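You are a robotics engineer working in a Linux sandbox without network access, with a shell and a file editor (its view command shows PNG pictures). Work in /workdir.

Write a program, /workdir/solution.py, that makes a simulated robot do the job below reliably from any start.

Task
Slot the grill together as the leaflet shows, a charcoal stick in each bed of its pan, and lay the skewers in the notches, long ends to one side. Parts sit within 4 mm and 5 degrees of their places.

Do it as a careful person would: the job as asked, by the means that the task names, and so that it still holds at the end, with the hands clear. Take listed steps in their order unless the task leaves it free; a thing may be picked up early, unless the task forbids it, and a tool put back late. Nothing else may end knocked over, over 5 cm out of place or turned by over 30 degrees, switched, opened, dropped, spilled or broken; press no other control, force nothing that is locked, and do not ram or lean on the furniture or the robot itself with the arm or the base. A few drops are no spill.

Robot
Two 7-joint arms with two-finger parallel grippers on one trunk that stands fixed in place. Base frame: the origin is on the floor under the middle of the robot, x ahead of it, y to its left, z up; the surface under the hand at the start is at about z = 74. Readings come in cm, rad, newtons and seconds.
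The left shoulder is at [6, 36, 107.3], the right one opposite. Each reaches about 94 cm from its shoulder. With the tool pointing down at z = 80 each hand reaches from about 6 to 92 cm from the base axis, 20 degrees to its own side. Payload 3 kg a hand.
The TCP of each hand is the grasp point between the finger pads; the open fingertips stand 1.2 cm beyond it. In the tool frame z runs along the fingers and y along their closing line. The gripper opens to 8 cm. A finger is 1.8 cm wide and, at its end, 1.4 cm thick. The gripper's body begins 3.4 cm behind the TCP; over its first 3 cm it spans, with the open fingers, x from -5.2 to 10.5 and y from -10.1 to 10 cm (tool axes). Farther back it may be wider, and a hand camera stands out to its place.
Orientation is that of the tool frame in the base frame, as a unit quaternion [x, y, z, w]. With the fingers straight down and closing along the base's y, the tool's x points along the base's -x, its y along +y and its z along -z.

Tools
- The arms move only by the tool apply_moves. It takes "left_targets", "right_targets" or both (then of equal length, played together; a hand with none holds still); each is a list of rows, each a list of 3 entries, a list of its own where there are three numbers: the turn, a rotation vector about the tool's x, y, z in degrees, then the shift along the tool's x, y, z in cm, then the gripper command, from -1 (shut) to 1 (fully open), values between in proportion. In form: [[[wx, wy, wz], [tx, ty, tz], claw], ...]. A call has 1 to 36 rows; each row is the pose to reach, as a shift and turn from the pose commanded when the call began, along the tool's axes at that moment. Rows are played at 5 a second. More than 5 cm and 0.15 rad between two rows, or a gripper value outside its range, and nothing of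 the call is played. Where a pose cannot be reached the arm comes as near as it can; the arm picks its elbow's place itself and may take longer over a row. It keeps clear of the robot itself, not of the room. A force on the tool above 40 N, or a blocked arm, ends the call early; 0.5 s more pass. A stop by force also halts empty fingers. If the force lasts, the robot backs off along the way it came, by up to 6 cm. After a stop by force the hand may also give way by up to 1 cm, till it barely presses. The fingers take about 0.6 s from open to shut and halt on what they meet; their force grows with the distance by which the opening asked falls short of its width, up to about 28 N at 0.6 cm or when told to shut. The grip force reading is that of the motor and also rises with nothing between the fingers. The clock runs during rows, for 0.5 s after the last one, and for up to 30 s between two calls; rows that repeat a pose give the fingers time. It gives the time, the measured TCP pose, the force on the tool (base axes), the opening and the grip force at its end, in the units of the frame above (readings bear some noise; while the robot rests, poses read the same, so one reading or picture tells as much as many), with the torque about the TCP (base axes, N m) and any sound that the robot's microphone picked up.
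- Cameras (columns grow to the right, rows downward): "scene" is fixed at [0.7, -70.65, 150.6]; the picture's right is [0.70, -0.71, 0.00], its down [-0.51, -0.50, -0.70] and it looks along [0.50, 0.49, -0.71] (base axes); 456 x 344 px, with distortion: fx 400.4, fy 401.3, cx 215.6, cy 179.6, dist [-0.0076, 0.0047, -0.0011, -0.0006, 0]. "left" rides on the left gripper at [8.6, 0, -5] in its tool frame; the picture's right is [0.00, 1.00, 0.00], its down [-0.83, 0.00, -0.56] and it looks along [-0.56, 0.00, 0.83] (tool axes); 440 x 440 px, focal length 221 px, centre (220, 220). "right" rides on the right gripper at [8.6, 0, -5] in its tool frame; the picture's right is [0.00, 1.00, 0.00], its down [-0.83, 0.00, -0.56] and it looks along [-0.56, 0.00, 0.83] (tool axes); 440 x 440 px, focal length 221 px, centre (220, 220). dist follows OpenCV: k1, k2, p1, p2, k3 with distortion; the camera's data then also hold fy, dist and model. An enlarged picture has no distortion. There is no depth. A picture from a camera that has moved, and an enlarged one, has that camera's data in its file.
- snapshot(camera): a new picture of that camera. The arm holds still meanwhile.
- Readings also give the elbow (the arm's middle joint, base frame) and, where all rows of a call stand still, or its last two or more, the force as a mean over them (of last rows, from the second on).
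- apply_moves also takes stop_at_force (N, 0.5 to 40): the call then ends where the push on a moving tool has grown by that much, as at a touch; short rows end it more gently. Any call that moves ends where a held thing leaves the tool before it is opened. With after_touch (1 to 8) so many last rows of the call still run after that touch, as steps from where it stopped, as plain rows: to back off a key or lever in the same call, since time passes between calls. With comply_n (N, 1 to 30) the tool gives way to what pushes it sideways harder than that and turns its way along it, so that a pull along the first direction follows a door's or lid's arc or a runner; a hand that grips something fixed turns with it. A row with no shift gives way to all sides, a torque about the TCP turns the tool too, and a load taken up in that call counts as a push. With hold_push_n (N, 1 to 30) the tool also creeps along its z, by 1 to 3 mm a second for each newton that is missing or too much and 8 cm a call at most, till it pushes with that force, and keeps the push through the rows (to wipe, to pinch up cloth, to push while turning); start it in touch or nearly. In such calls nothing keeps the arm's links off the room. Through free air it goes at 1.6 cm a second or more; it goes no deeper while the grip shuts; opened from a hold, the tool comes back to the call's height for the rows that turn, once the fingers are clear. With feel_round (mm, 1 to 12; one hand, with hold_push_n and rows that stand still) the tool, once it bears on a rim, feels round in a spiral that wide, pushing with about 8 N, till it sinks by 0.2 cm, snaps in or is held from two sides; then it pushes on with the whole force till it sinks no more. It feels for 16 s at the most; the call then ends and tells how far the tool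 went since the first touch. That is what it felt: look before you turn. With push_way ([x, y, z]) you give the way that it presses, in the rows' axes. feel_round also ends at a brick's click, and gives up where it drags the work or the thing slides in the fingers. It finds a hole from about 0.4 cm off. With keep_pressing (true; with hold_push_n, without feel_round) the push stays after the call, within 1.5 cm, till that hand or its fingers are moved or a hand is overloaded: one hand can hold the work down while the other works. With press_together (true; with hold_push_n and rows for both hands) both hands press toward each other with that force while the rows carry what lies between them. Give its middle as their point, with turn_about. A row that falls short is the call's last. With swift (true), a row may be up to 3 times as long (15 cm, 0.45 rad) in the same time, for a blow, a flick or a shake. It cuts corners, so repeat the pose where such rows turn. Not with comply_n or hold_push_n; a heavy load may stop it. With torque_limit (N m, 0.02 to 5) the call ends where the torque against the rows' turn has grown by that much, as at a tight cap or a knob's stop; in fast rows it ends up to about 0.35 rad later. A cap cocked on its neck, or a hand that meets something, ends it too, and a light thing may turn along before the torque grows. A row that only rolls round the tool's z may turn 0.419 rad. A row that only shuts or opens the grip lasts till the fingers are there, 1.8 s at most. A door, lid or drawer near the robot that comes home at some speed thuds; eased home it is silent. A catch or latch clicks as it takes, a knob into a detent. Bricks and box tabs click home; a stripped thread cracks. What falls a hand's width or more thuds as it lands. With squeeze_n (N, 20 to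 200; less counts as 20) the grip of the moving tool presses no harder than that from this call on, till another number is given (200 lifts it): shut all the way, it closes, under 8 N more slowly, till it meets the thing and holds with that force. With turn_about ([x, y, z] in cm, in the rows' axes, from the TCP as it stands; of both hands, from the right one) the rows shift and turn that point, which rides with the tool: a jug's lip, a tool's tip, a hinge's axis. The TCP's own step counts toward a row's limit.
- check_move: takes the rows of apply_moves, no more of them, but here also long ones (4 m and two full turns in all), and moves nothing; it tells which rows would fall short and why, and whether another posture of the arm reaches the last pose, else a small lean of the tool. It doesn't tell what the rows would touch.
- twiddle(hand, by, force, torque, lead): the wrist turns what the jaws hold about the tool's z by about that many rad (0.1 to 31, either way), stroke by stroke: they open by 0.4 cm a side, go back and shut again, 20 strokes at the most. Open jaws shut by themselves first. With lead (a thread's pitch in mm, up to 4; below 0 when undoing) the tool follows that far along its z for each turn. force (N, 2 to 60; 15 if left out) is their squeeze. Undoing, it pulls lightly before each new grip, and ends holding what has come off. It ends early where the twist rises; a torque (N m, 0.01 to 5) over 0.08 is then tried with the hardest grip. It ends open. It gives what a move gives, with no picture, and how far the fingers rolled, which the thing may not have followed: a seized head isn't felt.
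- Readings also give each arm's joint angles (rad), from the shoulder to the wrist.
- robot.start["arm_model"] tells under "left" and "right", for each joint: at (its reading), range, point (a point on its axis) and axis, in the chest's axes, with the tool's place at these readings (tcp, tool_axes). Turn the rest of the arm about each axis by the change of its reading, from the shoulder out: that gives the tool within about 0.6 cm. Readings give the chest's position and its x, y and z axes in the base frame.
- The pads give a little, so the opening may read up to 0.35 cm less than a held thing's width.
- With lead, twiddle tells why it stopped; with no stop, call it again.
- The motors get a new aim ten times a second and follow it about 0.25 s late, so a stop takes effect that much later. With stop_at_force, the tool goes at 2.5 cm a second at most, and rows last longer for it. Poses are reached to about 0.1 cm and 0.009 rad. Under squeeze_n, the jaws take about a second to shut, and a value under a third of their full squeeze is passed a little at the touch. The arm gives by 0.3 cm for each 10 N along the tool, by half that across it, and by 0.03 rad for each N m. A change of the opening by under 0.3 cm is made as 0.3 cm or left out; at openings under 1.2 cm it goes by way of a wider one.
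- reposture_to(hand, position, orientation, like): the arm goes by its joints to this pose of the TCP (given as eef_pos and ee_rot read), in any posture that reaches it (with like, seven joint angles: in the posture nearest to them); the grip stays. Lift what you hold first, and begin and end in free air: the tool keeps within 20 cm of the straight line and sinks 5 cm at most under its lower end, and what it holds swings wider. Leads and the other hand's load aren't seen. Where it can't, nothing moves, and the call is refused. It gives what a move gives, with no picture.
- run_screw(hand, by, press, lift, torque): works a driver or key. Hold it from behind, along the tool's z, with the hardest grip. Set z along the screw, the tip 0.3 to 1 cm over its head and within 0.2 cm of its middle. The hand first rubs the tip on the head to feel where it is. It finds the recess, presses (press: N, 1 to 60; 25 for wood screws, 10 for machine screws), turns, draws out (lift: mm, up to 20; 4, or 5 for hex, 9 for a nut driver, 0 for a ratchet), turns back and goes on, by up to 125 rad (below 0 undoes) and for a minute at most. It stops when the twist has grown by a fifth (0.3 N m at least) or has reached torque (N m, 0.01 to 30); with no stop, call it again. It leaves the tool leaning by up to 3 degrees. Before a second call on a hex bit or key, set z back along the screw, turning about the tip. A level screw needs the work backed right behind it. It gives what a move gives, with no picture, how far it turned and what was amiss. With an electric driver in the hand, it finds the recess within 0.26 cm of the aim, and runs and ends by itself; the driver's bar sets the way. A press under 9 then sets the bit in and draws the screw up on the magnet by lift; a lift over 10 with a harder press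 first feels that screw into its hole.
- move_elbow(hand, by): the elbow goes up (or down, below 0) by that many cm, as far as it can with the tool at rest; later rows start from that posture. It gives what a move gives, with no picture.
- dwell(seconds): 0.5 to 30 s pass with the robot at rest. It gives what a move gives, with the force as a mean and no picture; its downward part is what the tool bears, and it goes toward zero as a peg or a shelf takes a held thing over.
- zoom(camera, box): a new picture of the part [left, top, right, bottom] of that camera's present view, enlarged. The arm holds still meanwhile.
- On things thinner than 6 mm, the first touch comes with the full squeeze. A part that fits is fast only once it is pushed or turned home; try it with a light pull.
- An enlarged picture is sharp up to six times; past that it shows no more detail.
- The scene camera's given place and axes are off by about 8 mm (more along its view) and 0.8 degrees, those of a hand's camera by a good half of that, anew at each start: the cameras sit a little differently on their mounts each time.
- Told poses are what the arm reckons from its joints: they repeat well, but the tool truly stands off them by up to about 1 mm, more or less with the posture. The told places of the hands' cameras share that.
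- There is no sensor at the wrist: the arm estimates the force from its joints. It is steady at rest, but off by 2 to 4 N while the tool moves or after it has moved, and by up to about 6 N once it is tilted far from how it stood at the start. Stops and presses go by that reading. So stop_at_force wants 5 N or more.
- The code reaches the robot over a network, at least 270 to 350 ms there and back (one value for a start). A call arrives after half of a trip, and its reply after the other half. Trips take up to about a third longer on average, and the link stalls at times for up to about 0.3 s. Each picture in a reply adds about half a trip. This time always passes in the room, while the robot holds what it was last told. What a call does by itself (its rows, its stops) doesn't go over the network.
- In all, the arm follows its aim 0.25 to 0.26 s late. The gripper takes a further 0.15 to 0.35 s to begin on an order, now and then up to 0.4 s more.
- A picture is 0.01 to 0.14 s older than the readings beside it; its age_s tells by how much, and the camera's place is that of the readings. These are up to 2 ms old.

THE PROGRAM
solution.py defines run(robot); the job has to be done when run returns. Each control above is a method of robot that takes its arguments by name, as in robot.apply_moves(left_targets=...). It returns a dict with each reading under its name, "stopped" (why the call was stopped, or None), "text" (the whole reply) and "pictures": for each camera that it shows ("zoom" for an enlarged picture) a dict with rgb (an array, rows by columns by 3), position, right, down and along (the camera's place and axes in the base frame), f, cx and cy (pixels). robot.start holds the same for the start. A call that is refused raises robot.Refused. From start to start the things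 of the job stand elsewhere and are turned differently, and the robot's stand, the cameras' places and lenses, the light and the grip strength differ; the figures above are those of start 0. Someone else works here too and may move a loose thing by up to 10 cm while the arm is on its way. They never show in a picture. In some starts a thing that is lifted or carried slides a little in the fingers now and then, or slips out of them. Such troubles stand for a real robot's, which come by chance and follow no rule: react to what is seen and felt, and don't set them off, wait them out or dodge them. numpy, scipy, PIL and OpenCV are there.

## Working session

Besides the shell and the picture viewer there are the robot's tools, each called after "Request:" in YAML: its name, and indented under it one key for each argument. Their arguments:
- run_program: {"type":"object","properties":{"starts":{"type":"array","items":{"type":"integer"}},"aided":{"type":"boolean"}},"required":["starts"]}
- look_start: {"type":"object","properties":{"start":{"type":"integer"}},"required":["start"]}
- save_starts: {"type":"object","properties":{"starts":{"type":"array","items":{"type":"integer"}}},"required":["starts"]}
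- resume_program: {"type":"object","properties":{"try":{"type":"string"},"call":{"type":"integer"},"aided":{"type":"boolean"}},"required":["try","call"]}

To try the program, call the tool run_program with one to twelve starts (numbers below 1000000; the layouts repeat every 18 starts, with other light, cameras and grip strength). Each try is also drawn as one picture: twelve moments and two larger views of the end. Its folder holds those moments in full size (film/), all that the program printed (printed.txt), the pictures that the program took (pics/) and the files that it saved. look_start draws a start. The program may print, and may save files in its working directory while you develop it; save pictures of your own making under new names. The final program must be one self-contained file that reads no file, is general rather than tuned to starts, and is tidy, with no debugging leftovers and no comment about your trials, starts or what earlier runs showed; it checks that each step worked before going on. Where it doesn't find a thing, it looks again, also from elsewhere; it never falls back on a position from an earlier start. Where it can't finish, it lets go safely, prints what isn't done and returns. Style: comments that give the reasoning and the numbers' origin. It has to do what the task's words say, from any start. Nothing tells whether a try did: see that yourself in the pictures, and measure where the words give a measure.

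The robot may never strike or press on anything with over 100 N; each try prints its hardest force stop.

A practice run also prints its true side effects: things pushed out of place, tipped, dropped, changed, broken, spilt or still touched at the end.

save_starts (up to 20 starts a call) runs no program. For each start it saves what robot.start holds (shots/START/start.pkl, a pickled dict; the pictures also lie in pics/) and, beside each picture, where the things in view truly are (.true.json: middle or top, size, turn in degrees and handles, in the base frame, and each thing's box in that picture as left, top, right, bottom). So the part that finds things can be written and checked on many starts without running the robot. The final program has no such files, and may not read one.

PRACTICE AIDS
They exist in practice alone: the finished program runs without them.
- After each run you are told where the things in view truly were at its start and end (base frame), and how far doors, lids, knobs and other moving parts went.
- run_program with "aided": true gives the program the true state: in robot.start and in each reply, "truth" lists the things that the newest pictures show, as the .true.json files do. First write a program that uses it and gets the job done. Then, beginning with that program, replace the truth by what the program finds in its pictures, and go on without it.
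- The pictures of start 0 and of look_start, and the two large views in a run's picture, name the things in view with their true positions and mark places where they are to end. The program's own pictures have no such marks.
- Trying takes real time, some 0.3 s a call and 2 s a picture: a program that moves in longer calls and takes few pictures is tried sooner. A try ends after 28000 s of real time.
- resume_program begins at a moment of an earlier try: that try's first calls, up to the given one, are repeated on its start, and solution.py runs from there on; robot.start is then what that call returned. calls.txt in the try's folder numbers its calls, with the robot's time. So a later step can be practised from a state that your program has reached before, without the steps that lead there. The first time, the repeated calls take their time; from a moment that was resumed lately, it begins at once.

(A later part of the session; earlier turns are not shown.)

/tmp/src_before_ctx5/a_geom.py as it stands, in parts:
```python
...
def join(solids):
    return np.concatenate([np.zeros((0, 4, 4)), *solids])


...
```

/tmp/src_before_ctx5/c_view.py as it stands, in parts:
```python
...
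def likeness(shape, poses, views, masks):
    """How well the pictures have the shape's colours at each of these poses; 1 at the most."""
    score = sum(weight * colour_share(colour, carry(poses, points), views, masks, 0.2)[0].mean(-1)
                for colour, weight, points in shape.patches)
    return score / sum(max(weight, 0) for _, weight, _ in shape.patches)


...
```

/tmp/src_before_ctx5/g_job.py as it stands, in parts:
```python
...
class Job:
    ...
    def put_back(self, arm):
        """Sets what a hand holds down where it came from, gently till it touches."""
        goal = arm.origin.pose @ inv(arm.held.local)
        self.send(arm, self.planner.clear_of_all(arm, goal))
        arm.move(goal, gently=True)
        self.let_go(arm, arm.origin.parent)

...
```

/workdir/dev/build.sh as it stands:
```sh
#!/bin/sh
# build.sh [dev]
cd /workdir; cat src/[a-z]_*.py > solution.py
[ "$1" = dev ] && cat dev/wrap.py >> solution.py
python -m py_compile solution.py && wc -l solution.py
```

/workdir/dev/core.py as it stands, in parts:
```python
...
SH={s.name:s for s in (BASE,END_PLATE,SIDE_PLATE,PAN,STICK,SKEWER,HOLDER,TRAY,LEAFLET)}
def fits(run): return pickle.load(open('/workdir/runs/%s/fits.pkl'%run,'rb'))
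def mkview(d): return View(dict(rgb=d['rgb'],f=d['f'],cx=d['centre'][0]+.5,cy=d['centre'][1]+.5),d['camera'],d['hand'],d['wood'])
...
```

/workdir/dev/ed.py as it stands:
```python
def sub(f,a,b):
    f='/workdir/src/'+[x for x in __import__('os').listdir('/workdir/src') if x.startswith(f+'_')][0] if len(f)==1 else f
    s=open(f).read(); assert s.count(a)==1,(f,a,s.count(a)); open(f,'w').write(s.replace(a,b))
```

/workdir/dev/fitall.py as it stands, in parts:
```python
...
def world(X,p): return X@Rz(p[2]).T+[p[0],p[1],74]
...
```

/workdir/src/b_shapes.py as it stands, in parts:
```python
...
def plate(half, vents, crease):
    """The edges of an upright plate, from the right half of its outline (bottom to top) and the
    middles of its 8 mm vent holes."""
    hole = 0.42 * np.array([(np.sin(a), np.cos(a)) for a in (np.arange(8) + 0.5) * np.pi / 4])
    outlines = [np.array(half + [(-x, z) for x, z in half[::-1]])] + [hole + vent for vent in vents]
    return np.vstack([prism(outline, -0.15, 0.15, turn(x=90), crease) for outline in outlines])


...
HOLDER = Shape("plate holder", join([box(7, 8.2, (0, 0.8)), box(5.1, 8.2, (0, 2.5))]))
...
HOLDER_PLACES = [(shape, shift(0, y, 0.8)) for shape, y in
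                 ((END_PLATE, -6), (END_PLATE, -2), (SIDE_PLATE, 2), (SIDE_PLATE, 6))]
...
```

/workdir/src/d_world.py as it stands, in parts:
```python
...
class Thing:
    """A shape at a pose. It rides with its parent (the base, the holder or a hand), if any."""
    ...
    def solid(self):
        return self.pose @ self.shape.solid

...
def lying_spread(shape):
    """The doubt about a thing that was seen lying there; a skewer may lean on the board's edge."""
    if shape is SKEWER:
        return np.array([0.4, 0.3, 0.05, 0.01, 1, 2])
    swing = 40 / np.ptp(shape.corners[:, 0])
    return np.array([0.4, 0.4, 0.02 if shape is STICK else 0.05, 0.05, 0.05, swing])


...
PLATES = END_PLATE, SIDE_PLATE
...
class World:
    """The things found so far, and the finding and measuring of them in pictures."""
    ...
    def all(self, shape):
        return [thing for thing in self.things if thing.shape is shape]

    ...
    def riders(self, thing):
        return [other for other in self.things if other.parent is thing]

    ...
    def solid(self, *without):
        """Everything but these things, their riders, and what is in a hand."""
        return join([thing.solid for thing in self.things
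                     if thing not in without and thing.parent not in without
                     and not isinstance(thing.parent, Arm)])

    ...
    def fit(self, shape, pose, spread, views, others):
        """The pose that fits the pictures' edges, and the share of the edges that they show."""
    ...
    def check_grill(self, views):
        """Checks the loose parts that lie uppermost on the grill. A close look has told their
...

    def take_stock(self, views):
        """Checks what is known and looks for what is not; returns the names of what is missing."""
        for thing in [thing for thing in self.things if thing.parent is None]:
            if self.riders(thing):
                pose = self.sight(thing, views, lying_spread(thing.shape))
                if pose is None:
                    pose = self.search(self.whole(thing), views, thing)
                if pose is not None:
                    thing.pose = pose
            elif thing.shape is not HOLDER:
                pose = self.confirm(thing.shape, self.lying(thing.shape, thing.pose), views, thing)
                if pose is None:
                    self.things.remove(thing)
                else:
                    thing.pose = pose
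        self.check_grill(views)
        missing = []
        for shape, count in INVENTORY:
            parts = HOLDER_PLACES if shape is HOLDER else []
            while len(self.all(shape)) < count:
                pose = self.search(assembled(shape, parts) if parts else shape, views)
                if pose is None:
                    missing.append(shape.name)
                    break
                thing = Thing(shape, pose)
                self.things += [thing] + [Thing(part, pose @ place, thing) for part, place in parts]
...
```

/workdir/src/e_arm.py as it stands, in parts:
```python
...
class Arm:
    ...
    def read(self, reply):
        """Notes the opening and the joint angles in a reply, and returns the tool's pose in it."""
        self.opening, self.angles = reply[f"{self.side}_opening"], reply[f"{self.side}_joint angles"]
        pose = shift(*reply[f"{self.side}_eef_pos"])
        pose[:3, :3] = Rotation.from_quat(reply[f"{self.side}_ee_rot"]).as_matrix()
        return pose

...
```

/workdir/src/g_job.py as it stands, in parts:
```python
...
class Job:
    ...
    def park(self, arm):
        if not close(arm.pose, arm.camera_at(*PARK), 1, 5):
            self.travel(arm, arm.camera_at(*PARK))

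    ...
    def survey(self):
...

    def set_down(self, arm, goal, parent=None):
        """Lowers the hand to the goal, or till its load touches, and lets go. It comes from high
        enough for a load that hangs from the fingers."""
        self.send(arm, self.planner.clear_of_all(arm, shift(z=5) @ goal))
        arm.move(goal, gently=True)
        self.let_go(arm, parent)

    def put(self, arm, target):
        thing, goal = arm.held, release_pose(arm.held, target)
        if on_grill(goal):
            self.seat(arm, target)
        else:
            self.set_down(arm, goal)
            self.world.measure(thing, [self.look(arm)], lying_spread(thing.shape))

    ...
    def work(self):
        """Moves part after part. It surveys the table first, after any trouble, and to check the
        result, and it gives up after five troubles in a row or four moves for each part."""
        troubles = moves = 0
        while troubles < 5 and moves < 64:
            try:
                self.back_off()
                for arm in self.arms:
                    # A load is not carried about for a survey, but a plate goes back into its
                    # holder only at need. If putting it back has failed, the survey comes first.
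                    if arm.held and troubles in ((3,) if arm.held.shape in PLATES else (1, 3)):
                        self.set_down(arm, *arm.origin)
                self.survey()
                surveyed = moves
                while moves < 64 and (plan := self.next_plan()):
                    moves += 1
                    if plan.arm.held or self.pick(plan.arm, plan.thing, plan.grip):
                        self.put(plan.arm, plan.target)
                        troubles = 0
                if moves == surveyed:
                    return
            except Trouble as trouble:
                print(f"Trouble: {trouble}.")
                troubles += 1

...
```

```bash
cd /workdir; cat dev/core.py; cat dev/st.py; cat dev/plans.sh dev/lg.sh; ls; ls tries 2>/dev/null | tail -30; df -h /workdir | tail -1
```

```text
import os; os.environ["OPENBLAS_NUM_THREADS"]="1"
import glob,pickle,json,sys,os,time
for _f in sorted(glob.glob('/workdir/src/[a-z]_*.py')): exec(compile(open(_f).read(),_f,'exec'))
from PIL import Image

np.set_printoptions(precision=2,suppress=True,linewidth=170)
def loadsv(k):
    return {e[0]:e for e in pickle.load(open(glob.glob(f'/workdir/runs/00[89]_start{k}/pics.pkl')[0],'rb'))}
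def told(P):
    T=np.eye(4); u,_,vt=np.linalg.svd(np.array([P['right'],P['down'],P['along']]).T); T[:3,:3]=u@vt; T[:3,3]=P['position']; return T
def svviews(k,tags=('A','B','C','D'),hs='lr'):
    M=pickle.load(open('/workdir/dev/mounts.pkl','rb')); L=loadsv(k); V={}
    for h in hs:
        for t in tags:
            P=L[t+h][2]; tool=told(P)@inv(CAMERA_MOUNT)
            V[t+h]=View(P,tool@M[k,h],tool@hand_solid(0 if t=='B' else 8)[:7] if 'hand_solid' in globals() else join([]))
    return V
def ortho(v,T,xr,yr,res,step=1,gamma=.7):
    xs=np.arange(xr[0],xr[1],res); ys=np.arange(yr[1],yr[0],-res)
    X=np.stack([*np.meshgrid(xs,ys),np.zeros((len(ys),len(xs)))],-1)
    uv=v.project(carry(T,X.reshape(-1,3))).reshape(len(ys),len(xs),2).astype(np.float32)
    im=cv2.remap(v.rgb,uv,None,cv2.INTER_CUBIC)
    im=(255*(np.clip(im,0,255)/255.)**gamma).astype(np.uint8); ov=im.copy()
    if step:
        gx=np.arange(np.ceil(xr[0]/step)*step,xr[1],step); gy=np.arange(np.ceil(yr[0]/step)*step,yr[1],step)
        for x in gx: u=int(round((x-xr[0])/res)); cv2.line(ov,(u,0),(u,im.shape[0]),(0,255,255),1)
        for y in gy: w=int(round((yr[1]-y)/res)); cv2.line(ov,(0,w),(im.shape[1],w),(0,255,255),1)
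        im=cv2.addWeighted(im,.75,ov,.25,0)
        for x in gx: cv2.putText(im,'%g'%round(x,2),(int(round((x-xr[0])/res))+2,12),0,.35,(255,0,255),1)
        for y in gy: cv2.putText(im,'%g'%round(y,2),(2,int(round((yr[1]-y)/res))-2),0,.35,(255,0,255),1)
    return im
def truth(k):
    out=[]
    for l in open('/workdir/dev/tab.txt').read().split('== start ')[k+1].split('\n')[1:]:
        import re
        m=re.match(r'\s+([a-z ]+) (\[.*?\]) (\[.*?\]) (\S+) (\S+)',l)
        if m: out.append((m[1],np.array(eval(m[2])),float(m[4])))
    return out
def save(ims,cols,f='/workdir/pics/a.png'):
    h=max(i.shape[0] for i in ims); w=max(i.shape[1] for i in ims); W=np.zeros((h*((len(ims)+cols-1)//cols),w*cols,3),np.uint8)
    for k,i in enumerate(ims): W[h*(k//cols):h*(k//cols)+i.shape[0],w*(k%cols):w*(k%cols)+i.shape[1]]=i
    Image.fromarray(W).save(f)
def true_things(k):
    out=[]
    for n,c,y in truth(k):
        if n=='grill base': out.append((BASE,shift(c[0],c[1],74)@turn(z=y)))
        if n=='grill end plate': out.append((END_PLATE,shift(c[0],c[1],74.8)@turn(z=y+90)))
        if n=='notched side plate': out.append((SIDE_PLATE,shift(c[0],c[1],74.8)@turn(z=y)))
        if n=='charcoal pan': out.append((PAN,shift(c[0],c[1],74)@turn(z=y)))
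        if n=='charcoal stick': out.append((STICK,shift(*c)@turn(z=y+90)))
        if n=='pork skewer': out.append((SKEWER,shift(*c)@turn(z=y-90)@shift(-3.15)))
    return out
def overlay(v,items,solid=None,k=2,gamma=.7):
    im=cv2.resize((255*(np.clip(v.rgb,0,255)/255.)**gamma).astype(np.uint8),None,fx=k,fy=k,interpolation=cv2.INTER_CUBIC)
    if solid is None: solid=join([p@s.solid for s,p in items])
    for s,p in items:
        if s.edges is None: continue
        for u in v.project(carry(p,v.visible_edges(p,s.edges,solid)[:,:3])): cv2.circle(im,tuple(int(round(((a+.5)*k-.5)*8)) for a in u),6,(0,255,0),-1,cv2.LINE_AA,3)
    return im
if 'Arm' not in globals():
    class Arm: pass
NOTES=[]
def note(*a): NOTES.append(a)
def svall(k,tags='ABC'):
    V=svviews(k,tags)
    for h in 'lr':
        w=wood_colour([V[t+h] for t in tags])
        for t in tags: V[t+h].wood=w
    return V
def lp(f):
    j=json.load(open(f[:-4]+'.json')); j['rgb']=np.array(Image.open(f).convert('RGB')); return j
SH={s.name:s for s in (BASE,END_PLATE,SIDE_PLATE,PAN,STICK,SKEWER,HOLDER,TRAY,LEAFLET)}
def fits(run): return pickle.load(open('/workdir/runs/%s/fits.pkl'%run,'rb'))
def mkview(d): return View(dict(rgb=d['rgb'],f=d['f'],cx=d['centre'][0]+.5,cy=d['centre'][1]+.5),d['camera'],d['hand'],d['wood'])
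def showfit(F,k=2,i=0,pose=None):
    v=mkview(F['views'][i]); s=SH[F['name']]; p=F['pose'] if pose is None else pose
    im=overlay(v,[(s,p)],join([F['others'],p@s.core]),k); cv2.putText(im,'#%d %s %.2f'%(F['n'],F['name'],F['support']),(5,18),0,.6,(255,255,0),2); return im
def find(FS,n,name): return next(F for F in FS if F['n']==n and name in F['name'])
exec(open('/workdir/dev/t7.py').read().rsplit("if __name__=='__main__':",1)[0])
def state(run,n):
    """A Job with the world as the run had it at call n."""
    k=int(run.split('start')[1])%18; J=mk(k); FS=fits(run); F=[f for f in FS if f['n']<=n][-1]
    J.world.things=[Thing(SH[a],p) for a,p in F['things']]; base=J.world.base; holder=J.world.all(HOLDER)[0]
    for t in J.world.things:
        loc=inv(base.pose)@t.pose
        if t is not base and t.shape not in (TRAY,LEAFLET,HOLDER) and abs(loc[0,3])<15 and abs(loc[1,3])<7 and 1<loc[2,3]<14.5: t.attach(base)
        elif t.shape in PLATES: t.attach(holder)
    for a in J.arms: a.pose=a.camera_at(*PARK)
    return J
#!/bin/sh
# plans.sh RUN...: one line of plans and troubles for each
for r in "$@"; do echo -n "$r: "; grep -E "PLAN|TROUBLE" /workdir/runs/$r/log.txt | sed -E 's/charcoal //; s/ plate//; s/\[ +/[/g; s/ +/ /g' | awk '$3=="TROUBLE"{printf "%s!! ",$1;next} $4=="None"{next} {z=$0; sub(/.* to \[/,"",z); split(z,a,/[ \]]/); printf "%s%s%s%s ",$1,toupper(substr($4,1,1)),substr($5,1,2),(a[3]+0<75.55&&$5!="end"||$5=="base")?">":""}'; echo; done
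#!/bin/sh
# lg.sh run from to [all]
f=/workdir/runs/$1/log.txt
awk -v a=$2 -v b=$3 '{n=substr($1,2)+0} n>=a && n<=b' $f | if [ "$4" = all ]; then cat; else grep -v search | awk '!/ play / || /gentle/'; fi | sed -E 's/ +/ /g; s/\[ /[/g; s/ \]/]/g; s/charcoal //; s/ t[0-9]+ / /; s/ elb \[[^]]*\]//; s/-0\. /0 /g; s/ gentle//' | cut -c1-150
__pycache__
dev
pics
runs
shots
solution.py
src
start0
/dev/vda        252G  4.8G   77G   6% /
```

```bash
cd /workdir; ls runs | tail -24 | tr '\n' ' '; cat > dev/slot.py <<'EOF'
exec(open('/workdir/dev/core.py').read())
for run in sys.argv[1:]:
    FS=fits(run)
    seen=set()
    for F in FS:
        if len(F['views'])<8 or F['n'] in seen: continue
        seen.add(F['n'])
        G=[f for f in FS if f['n']==F['n']][-1]
        views=[mkview(v) for v in G['views']]
        W=World(); W.things=[Thing(SH[a],p) for a,p in G['things']]
        if not W.all(HOLDER): continue
        H=W.all(HOLDER)[0]; out=[]
        for shape,place in HOLDER_PLACES:
            there=[t for t in W.all(shape) if norm(t.pose[:3,3]-(H.pose@place)[:3,3])<1.5]
            keep=list(W.things); W.things=[t for t in keep if t not in there]
            masks=W.masks(views); r=[]
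            for scale in (1,.2):
                pose,sup=W.fit(shape,H.pose@place,scale*lying_spread(shape),views,W.solid())
                r.append((sup,likeness(shape,pose,views,masks)))
            s,l=max(r,key=sum)
            out.append('%s%s %.2f %.2f'%('+' if there else '-',shape.name[0],s,l)); W.things=keep
        print(run,F['n'],' | '.join(out))
EOF
python dev/slot.py 017_start15 017_start9 017_start3 017_start18 017_start20 018_start26 018_start29
```

```text
016_start17 016_start3 016_start6 016_start9 017_start15 017_start18 017_start20 017_start3 017_start6 017_start9 018_start22 018_start23 018_start25 018_start26 018_start28 018_start29 018_start31 018_start32 018_start34 018_start6 019_start23 019_start26 019_start3 019_start6 017_start15 27 +e 0.79 0.22 | +e 0.80 0.13 | +s 0.83 0.70 | +s 0.76 0.90
017_start15 400 -e 0.36 0.00 | -e 0.40 0.00 | -s 0.24 0.02 | -s 0.19 0.04
017_start9 27 +e 0.85 0.20 | +e 0.79 0.03 | +s 0.78 0.72 | +s 0.80 0.81
017_start9 365 -e 0.40 0.00 | -e 0.48 0.00 | -s 0.18 0.02 | -s 0.13 0.02
017_start3 27 +e 0.84 0.27 | +e 0.71 0.31 | +s 0.78 0.78 | +s 0.80 0.73
017_start3 274 -e 0.33 0.00 | -e 0.32 0.00 | -s 0.16 0.01 | -s 0.16 0.03
017_start3 414 -e 0.34 0.00 | -e 0.30 0.00 | -s 0.18 0.00 | -s 0.19 0.04
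017_start18 27 +e 0.87 0.32 | +e 0.85 0.05 | +s 0.86 0.63 | +s 0.87 0.89
017_start18 397 -e 0.41 0.00 | -e 0.42 0.00 | -s 0.18 0.00 | -s 0.22 0.00
017_start20 27 +e 0.87 0.33 | +e 0.87 0.21 | +s 0.83 0.63 | +s 0.81 0.79
017_start20 276 -e 0.40 0.00 | -e 0.34 0.00 | -s 0.19 0.00 | -s 0.18 0.00
017_start20 429 -e 0.41 0.00 | -e 0.37 0.00 | -s 0.17 0.00 | -s 0.20 0.00
017_start20 617 -e 0.37 0.00 | -e 0.41 0.00 | -s 0.18 0.00 | -s 0.18 0.00
018_start26 27 +e 0.89 0.56 | +e 0.87 0.21 | +s 0.81 0.64 | +s 0.84 0.80
018_start26 261 -e 0.26 0.00 | -e 0.31 0.00 | -s 0.20 0.00 | -s 0.16 0.00
018_start26 419 -e 0.28 0.00 | -e 0.31 0.00 | -s 0.20 0.00 | -s 0.17 -0.00
018_start29 27 +e 0.85 0.21 | +e 0.77 0.16 | +s 0.71 0.66 | +s 0.68 0.71
018_start29 398 -e 0.32 0.00 | -e 0.28 0.00 | -s 0.22 0.03 | -s 0.19 0.02
018_start29 456 -e 0.36 0.00 | -e 0.28 0.00 | -s 0.23 0.02 | -s 0.19 0.02
```

```bash
cd /workdir; cat > /tmp/e.py <<'EOF'
exec(open('/workdir/dev/ed.py').read())
sub('d','''    def take_stock(self, views):''','''    def check_holder(self, views):
        """Looks for missing plates in the holder's vacant slots, into which they may have dropped.
        A plate that is there shows over two thirds of its edges, one that is not under half."""
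        for holder, (shape, slot) in itertools.product(self.all(HOLDER), HOLDER_PLACES):
            vacant = all(abs(plate.local[1, 3] - slot[1, 3]) > 2 for plate in self.riders(holder))
            if vacant and len(self.all(shape)) < 2:
                pose, support = self.fit(shape, holder.pose @ slot, lying_spread(shape), views,
                                         self.solid())
                if support > 0.58:
                    self.things.append(Thing(shape, pose, holder))

    def take_stock(self, views):''')
sub('d','''        self.check_grill(views)
        missing''','''        self.check_grill(views)
        self.check_holder(views)
        missing''')
sub('g','''                        self.set_down(arm, *arm.origin)
                self.survey()''','''                        self.put_back(arm)
                self.survey()''')
sub('g','''                    self.set_down(arm, *arm.origin)
                self.park(arm)''','''                    self.put_back(arm)
                self.park(arm)''')
sub('g','''    def set_down(self, arm, goal, parent=None):''','''    def set_down(self, arm, goal, parent=None):''')
sub('g','''    def put(self, arm, target):''','''    def put_back(self, arm):
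        """Returns the load to where it was taken. A plate may catch on its slot's edge and drop
        the rest of the way, so it is left to the survey to find it."""
        thing = arm.held
        self.set_down(arm, *arm.origin)
        if thing.shape in PLATES:
            self.world.things.remove(thing)

    def put(self, arm, target):''')
EOF
python /tmp/e.py; dev/build.sh dev; python dev/dry.py q 0 5 2>&1 | tail -5
```

```text
1783 solution.py
The grill is built and laid.
0 Rk>6 Rk>5 Re0 Re0 Lp0 Lc0 Lc1 Lc>4 Lc0 Rc>6 Lc0 Rs0 Rs0 Rk0 Rk0 Rk1 Rk1 Rk0 Rk1 Rk1 calls 321 rows 3169 28s
   Lk>9 [ 41.3 -33.4] 74 -> [ 48. -15.] 180 at [-4.91 -0.    0.67] axis [-0.28  0.   -0.96] 2.2s
The grill is built and laid.
5 Re0 Le0 Lp0 Lc1 Lc0 Lc1 Lc6 Ls0 Ls0 Rk1 Rk1 Rk1 Rk0 Rk2 Rk0 Lk>9 Lk0 calls 276 rows 2882 20s
```

Request:
run_program:
  starts: [6,20,22,23,25,28]
  aided: true

```text
start 6: the program ran to its end; ended at 902 s after 348 calls; force stops 0; side effects: none; picture: runs/020_start6/film.png
truly, at the start (base frame, cm): grill base middle [75.1, -11.6, 76.0], turned -179.0 degrees; grill end plate middle [61.7, 10.3, 79.8], turned -92.0 degrees; notched side plate middle [62.0, 18.3, 78.6], turned -2.0 degrees; grill end plate middle [61.6, 6.3, 79.8], turned -92.0 degrees; notched side plate middle [61.9, 14.3, 78.6], turned -2.0 degrees; charcoal pan middle [48.9, -13.6, 75.2], turned -94.0 degrees; charcoal stick middle [44.4, 9.5, 75.5], turned 90.0 degrees; charcoal stick middle [61.2, 31.5, 75.5], turned -24.0 degrees; charcoal stick middle [83.2, 4.5, 75.5], turned -137.0 degrees; charcoal stick middle [89.2, 25.4, 75.5], turned -2.0 degrees; pork skewer middle [48.1, -52.2, 76.1], turned 13.0 degrees; pork skewer middle [52.3,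 -51.2, 76.1], turned 13.0 degrees; pork skewer middle [56.5, -50.3, 76.1], turned 13.0 degrees; pork skewer middle [60.7, -49.3, 76.1], turned 13.0 degrees; pork skewer middle [69.8, -29.6, 75.1], turned 67.0 degrees; pork skewer middle [69.1, -47.4, 76.1], turned 13.0 degrees
truly, at the end (base frame, cm): grill base middle [73.6, -8.5, 76.0], turned -119.0 degrees; grill end plate middle [79.5, 2.4, 80.6], turned -119.0 degrees; notched side plate middle [62.0, 18.3, 78.6], turned -2.0 degrees; grill end plate middle [67.6, -19.5, 80.6], turned -119.0 degrees; notched side plate middle [61.9, 14.3, 78.6], turned -2.0 degrees; charcoal pan middle [73.4, -8.6, 81.7], turned -119.0 degrees; charcoal stick middle [72.1, -11.1, 82.4], turned 62.0 degrees; charcoal stick middle [69.4, -15.9, 82.4], turned -119.0 degrees; charcoal stick middle [90.9, 7.3, 75.5], turned -129.0 degrees; charcoal stick middle [74.8, -6.1, 82.4], turned 61.0 degrees; pork skewer middle [48.1, -52.2, 76.1], turned 13.0 degrees; pork skewer middle [52.3, -51.2, 76.1], turned 13.0 degrees; pork skewer middle [56.5, -50.3, 76.1], turned 13.0 degrees; pork skewer middle [60.7, -49.3, 76.1], turned 13.0 degrees; pork skewer middle [56.6, -31.6, 75.1], turned 120.0 degrees; pork skewer middle [69.1, -47.4, 76.1], turned 13.0 degrees
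#34 Trouble: the charcoal stick is not where it should be.
#113 Trouble: the end plate slipped out of the fingers.
#143 Trouble: the left arm did not get where it was sent.
#281 Trouble: there is no way to get a charcoal stick to its place.
#298 Trouble: there is no way to get a charcoal stick to its place.
#314 Trouble: there is no way to get a charcoal stick to its place.
#330 Trouble: there is no way to get a charcoal stick to its place.
#348 Trouble: there is no way to get a charcoal stick to its place.
Not done: 1 x charcoal stick, 2 x side plate, 7 x skewer.
calls 348 time 901 cpu 95

start 20: the program ran to its end; ended at 648 s after 228 calls; force stops 0; side effects: none; picture: runs/020_start20/film.png
truly, at the start (base frame, cm): grill base middle [65.2, -9.0, 76.0], turned -84.0 degrees; grill end plate middle [59.1, 14.8, 79.8], turned -94.0 degrees; notched side plate middle [59.6, 22.7, 78.6], turned -4.0 degrees; grill end plate middle [58.8, 10.8, 79.8], turned -94.0 degrees; notched side plate middle [59.3, 18.8, 78.6], turned -4.0 degrees; charcoal pan middle [48.7, -9.2, 75.2], turned 83.0 degrees; charcoal stick middle [79.3, 30.7, 75.5], turned 45.0 degrees; charcoal stick middle [43.6, 11.1, 75.5], turned -139.0 degrees; charcoal stick middle [57.0, 32.1, 75.5], turned -3.0 degrees; charcoal stick middle [82.3, 18.4, 75.5], turned 13.0 degrees; pork skewer middle [48.0, -39.9, 76.1], turned -5.0 degrees; pork skewer middle [42.2, -38.2, 75.1], turned 178.0 degrees; pork skewer middle [56.6, -40.7, 76.1], turned -5.0 degrees; pork skewer middle [60.8, -41.1, 76.1], turned -5.0 degrees; pork skewer middle [65.1, -41.5, 76.1], turned -5.0 degrees; pork skewer middle [69.4, -41.9, 76.1], turned -5.0 degrees
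truly, at the end (base frame, cm): grill base middle [65.2, -9.0, 76.0], turned -84.0 degrees; grill end plate middle [64.1, 3.5, 80.6], turned -84.0 degrees; notched side plate middle [59.6, 22.7, 78.6], turned -4.0 degrees; grill end plate middle [66.5, -21.4, 80.6], turned -84.0 degrees; notched side plate middle [59.3, 18.8, 78.6], turned -4.0 degrees; charcoal pan middle [55.1, -10.0, 77.4], turned 87.0 degrees; charcoal stick middle [79.3, 30.7, 75.5], turned 45.0 degrees; charcoal stick middle [43.6, 11.1, 75.5], turned -139.0 degrees; charcoal stick middle [57.0, 32.1, 75.5], turned -3.0 degrees; charcoal stick middle [82.3, 18.4, 75.5], turned 13.0 degrees; pork skewer middle [48.0, -39.9, 76.1], turned -5.0 degrees; pork skewer middle [42.2, -38.2, 75.1], turned 178.0 degrees; pork skewer middle [56.6, -40.7, 76.1], turned -5.0 degrees; pork skewer middle [60.8, -41.1, 76.1], turned -5.0 degrees; pork skewer middle [65.1, -41.5, 76.1], turned -5.0 degrees; pork skewer middle [69.4, -41.9, 76.1], turned -5.0 degrees
#82 Trouble: the pan slipped out of the fingers.
#120 Trouble: no pan is to be seen.
#156 Trouble: no pan is to be seen.
#192 Trouble: no pan is to be seen.
#228 Trouble: no pan is to be seen.
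Not done: 1 x pan, 4 x charcoal stick, 2 x side plate, 7 x skewer.
calls 228 time 647 cpu 129

start 22: the program ran to its end; ended at 1065 s after 418 calls; force stops 1, the hardest at 40 N; side effects: none; picture: runs/020_start22/film.png
truly, at the start (base frame, cm): grill base middle [54.9, -3.5, 76.0], turned -83.0 degrees; grill end plate middle [48.1, 21.1, 79.8], turned -96.0 degrees; notched side plate middle [48.9, 29.0, 78.6], turned -6.0 degrees; grill end plate middle [47.6, 17.1, 79.8], turned -96.0 degrees; notched side plate middle [48.5, 25.1, 78.6], turned -6.0 degrees; charcoal pan middle [39.4, -5.8, 75.2], turned -90.0 degrees; charcoal stick middle [60.4, 36.6, 75.5], turned -90.0 degrees; charcoal stick middle [49.9, 44.1, 75.5], turned 149.0 degrees; charcoal stick middle [70.2, 2.4, 75.5], turned -130.0 degrees; pork skewer middle [30.7, -25.2, 75.1], turned 178.0 degrees; pork skewer middle [41.0, -39.6, 76.1], turned -174.0 degrees; pork skewer middle [45.7, -39.6, 76.1], turned 2.0 degrees; pork skewer middle [50.0, -39.4, 76.1], turned 2.0 degrees; pork skewer middle [50.0, -23.9, 75.1], turned 83.0 degrees; pork skewer middle [58.6, -39.1, 76.1], turned 2.0 degrees; pork skewer middle [62.8, -38.9, 76.1], turned 2.0 degrees
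truly, at the end (base frame, cm): grill base middle [54.9, -3.5, 76.0], turned -83.0 degrees; grill end plate middle [53.4, 8.9, 80.6], turned -83.0 degrees; notched side plate middle [50.4, -4.1, 84.4], turned -83.0 degrees; grill end plate middle [56.4, -16.0, 80.6], turned -83.0 degrees; notched side plate middle [59.4, -3.0, 84.4], turned -83.0 degrees; charcoal pan middle [54.9, -3.6, 81.7], turned -83.0 degrees; charcoal stick middle [53.9, 4.6, 82.4], turned -83.0 degrees; charcoal stick middle [54.6, -0.9, 82.4], turned 97.0 degrees; charcoal stick middle [55.3, -6.4, 82.4], turned 97.0 degrees; charcoal stick middle [55.9, -11.7, 82.4], turned -83.0 degrees; pork skewer middle [53.0, -14.1, 87.6], turned -83.0 degrees; pork skewer middle [52.2, -7.3, 87.6], turned -83.0 degrees; pork skewer middle [52.6, -10.7, 87.6], turned -83.0 degrees; pork skewer middle [51.8, -4.0, 87.6], turned -83.0 degrees; pork skewer middle [50.5, 6.2, 87.6], turned -83.0 degrees; pork skewer middle [51.0, 2.8, 87.6], turned -83.0 degrees
The grill is built and laid.
calls 418 time 1064 cpu 54

start 23: the program ran to its end; ended at 998 s after 394 calls; force stops 0; side effects: none; picture: runs/020_start23/film.png
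truly, at the start (base frame, cm): grill base middle [69.7, -2.1, 76.0], turned 95.0 degrees; grill end plate middle [58.1, 26.4, 79.8], turned -94.0 degrees; notched side plate middle [58.7, 34.4, 78.6], turned -4.0 degrees; grill end plate middle [57.8, 22.4, 79.8], turned -94.0 degrees; notched side plate middle [58.4, 30.4, 78.6], turned -4.0 degrees; charcoal pan middle [47.2, -3.2, 75.2], turned -91.0 degrees; charcoal stick middle [78.9, 30.6, 75.5], turned -127.0 degrees; charcoal stick middle [49.7, 16.0, 75.5], turned 91.0 degrees; charcoal stick middle [67.1, 47.5, 75.5], turned 158.0 degrees; charcoal stick middle [52.5, 50.8, 75.5], turned -153.0 degrees; pork skewer middle [42.0, -30.4, 75.2], turned 75.0 degrees; pork skewer middle [50.2, -32.5, 76.1], turned -5.0 degrees; pork skewer middle [54.5, -27.5, 76.1], turned -2.0 degrees; pork skewer middle [58.8, -33.2, 76.1], turned -5.0 degrees; pork skewer middle [63.1, -33.5, 76.1], turned -5.0 degrees; pork skewer middle [67.4, -33.8, 76.1], turned -5.0 degrees
truly, at the end (base frame, cm): grill base middle [69.7, -2.1, 76.0], turned 95.0 degrees; grill end plate middle [68.6, 10.3, 80.6], turned -85.0 degrees; notched side plate middle [65.2, -2.6, 84.4], turned -85.0 degrees; grill end plate middle [70.7, -14.6, 80.6], turned -85.0 degrees; notched side plate middle [74.1, -1.8, 84.4], turned -85.0 degrees; charcoal pan middle [69.6, -2.2, 81.7], turned -85.0 degrees; charcoal stick middle [69.0, 6.0, 82.4], turned -86.0 degrees; charcoal stick middle [69.4, 0.5, 82.4], turned 95.0 degrees; charcoal stick middle [70.3, -10.4, 82.4], turned 95.0 degrees; charcoal stick middle [69.8, -5.0, 82.4], turned 95.0 degrees; pork skewer middle [67.4, -12.6, 87.6], turned 74.0 degrees; pork skewer middle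 [66.8, -5.8, 87.6], turned -85.0 degrees; pork skewer middle [67.1, -9.2, 87.6], turned -85.0 degrees; pork skewer middle [66.2, 0.9, 87.6], turned -85.0 degrees; pork skewer middle [66.5, -2.4, 87.6], turned -85.0 degrees; pork skewer middle [66.0, 4.3, 87.6], turned -85.0 degrees
The grill is built and laid.
calls 394 time 998 cpu 65

start 25: the program ran to its end; ended at 1090 s after 429 calls; force stops 0; side effects: none; picture: runs/020_start25/film.png
truly, at the start (base frame, cm): grill base middle [65.5, 2.3, 76.0], turned -87.0 degrees; grill end plate middle [58.9, 29.8, 79.8], turned -95.0 degrees; notched side plate middle [59.6, 37.8, 78.6], turned -5.0 degrees; grill end plate middle [58.6, 25.8, 79.8], turned -95.0 degrees; notched side plate middle [59.3, 33.8, 78.6], turned -5.0 degrees; charcoal pan middle [47.6, 3.1, 75.2], turned 75.0 degrees; charcoal stick middle [45.7, 49.6, 75.5], turned 39.0 degrees; charcoal stick middle [43.2, 22.7, 75.5], turned 173.0 degrees; charcoal stick middle [62.4, 52.5, 75.5], turned 53.0 degrees; charcoal stick middle [81.5, 12.2, 75.5], turned 66.0 degrees; pork skewer middle [49.2, -31.8, 76.1], turned 4.0 degrees; pork skewer middle [53.5, -31.6, 76.1], turned 4.0 degrees; pork skewer middle [57.8, -31.3, 76.1], turned 4.0 degrees; pork skewer middle [62.0, -31.0, 76.1], turned 4.0 degrees; pork skewer middle [66.3, -30.7, 76.1], turned 4.0 degrees; pork skewer middle [70.6, -30.4, 76.1], turned 4.0 degrees
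truly, at the end (base frame, cm): grill base middle [65.5, 2.3, 76.0], turned -87.0 degrees; grill end plate middle [64.9, 14.8, 80.6], turned -87.0 degrees; notched side plate middle [61.1, 2.1, 84.4], turned -87.0 degrees; grill end plate middle [66.4, -10.1, 80.6], turned -87.0 degrees; notched side plate middle [70.2, 2.6, 84.4], turned -87.0 degrees; charcoal pan middle [65.6, 2.1, 81.7], turned 93.0 degrees; charcoal stick middle [65.4, 4.8, 82.4], turned -87.0 degrees; charcoal stick middle [66.2, -6.0, 82.4], turned 94.0 degrees; charcoal stick middle [65.7, -0.7, 82.4], turned 94.0 degrees; charcoal stick middle [65.2, 10.4, 82.4], turned 93.0 degrees; pork skewer middle [62.4, 5.6, 87.6], turned -87.0 degrees; pork skewer middle [62.1, 8.9, 87.6], turned -87.0 degrees; pork skewer middle [62.9, -4.6, 87.6], turned -87.0 degrees; pork skewer middle [62.6, 2.2, 87.6], turned -87.0 degrees; pork skewer middle [62.8, -1.2, 87.6], turned -87.0 degrees; pork skewer middle [62.0, 12.3, 87.6], turned -87.0 degrees
#230 Trouble: the skewer slipped out of the fingers.
The grill is built and laid.
calls 429 time 1089 cpu 61

start 28: the program ran to its end; ended at 967 s after 397 calls; force stops 0; side effects: none; picture: runs/020_start28/film.png
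truly, at the start (base frame, cm): grill base middle [63.6, -10.2, 76.0], turned -85.0 degrees; grill end plate middle [68.3, 14.2, 79.8], turned -94.0 degrees; notched side plate middle [68.9, 22.2, 78.6], turned -4.0 degrees; grill end plate middle [68.0, 10.2, 79.8], turned -94.0 degrees; notched side plate middle [68.6, 18.2, 78.6], turned -4.0 degrees; charcoal pan middle [47.2, -5.9, 75.2], turned -87.0 degrees; charcoal stick middle [44.8, 21.7, 75.5], turned 124.0 degrees; charcoal stick middle [43.3, 12.6, 75.5], turned -109.0 degrees; charcoal stick middle [53.7, 36.6, 75.5], turned 133.0 degrees; charcoal stick middle [79.9, 32.8, 75.5], turned 177.0 degrees; pork skewer middle [49.2, -45.6, 76.1], turned 0.0 degrees; pork skewer middle [53.5, -45.6, 76.1], turned 0.0 degrees; pork skewer middle [42.7, -40.7, 75.1], turned -174.0 degrees; pork skewer middle [62.1, -45.5, 76.1], turned 0.0 degrees; pork skewer middle [66.4, -45.5, 76.1], turned 0.0 degrees; pork skewer middle [79.7, -14.4, 75.1], turned -173.0 degrees
truly, at the end (base frame, cm): grill base middle [63.6, -10.2, 76.0], turned -85.0 degrees; grill end plate middle [62.5, 2.3, 80.6], turned -85.0 degrees; notched side plate middle [68.1, -9.8, 84.4], turned -85.0 degrees; grill end plate middle [64.8, -22.6, 80.6], turned -85.0 degrees; notched side plate middle [59.2, -10.6, 84.4], turned -85.0 degrees; charcoal pan middle [63.7, -10.2, 81.7], turned -85.0 degrees; charcoal stick middle [64.4, -18.5, 82.4], turned 95.0 degrees; charcoal stick middle [64.0, -13.1, 82.4], turned -84.0 degrees; charcoal stick middle [63.0, -2.0, 82.4], turned 96.0 degrees; charcoal stick middle [63.4, -7.6, 82.4], turned 95.0 degrees; pork skewer middle [61.4, -20.6, 87.6], turned -85.0 degrees; pork skewer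 middle [61.0, -17.2, 87.6], turned -85.0 degrees; pork skewer middle [60.3, -7.1, 87.6], turned -85.0 degrees; pork skewer middle [60.7, -13.9, 87.6], turned -85.0 degrees; pork skewer middle [60.5, -10.5, 87.6], turned -85.0 degrees; pork skewer middle [59.5, -0.3, 87.6], turned -85.0 degrees
The grill is built and laid.
calls 397 time 966 cpu 55
```

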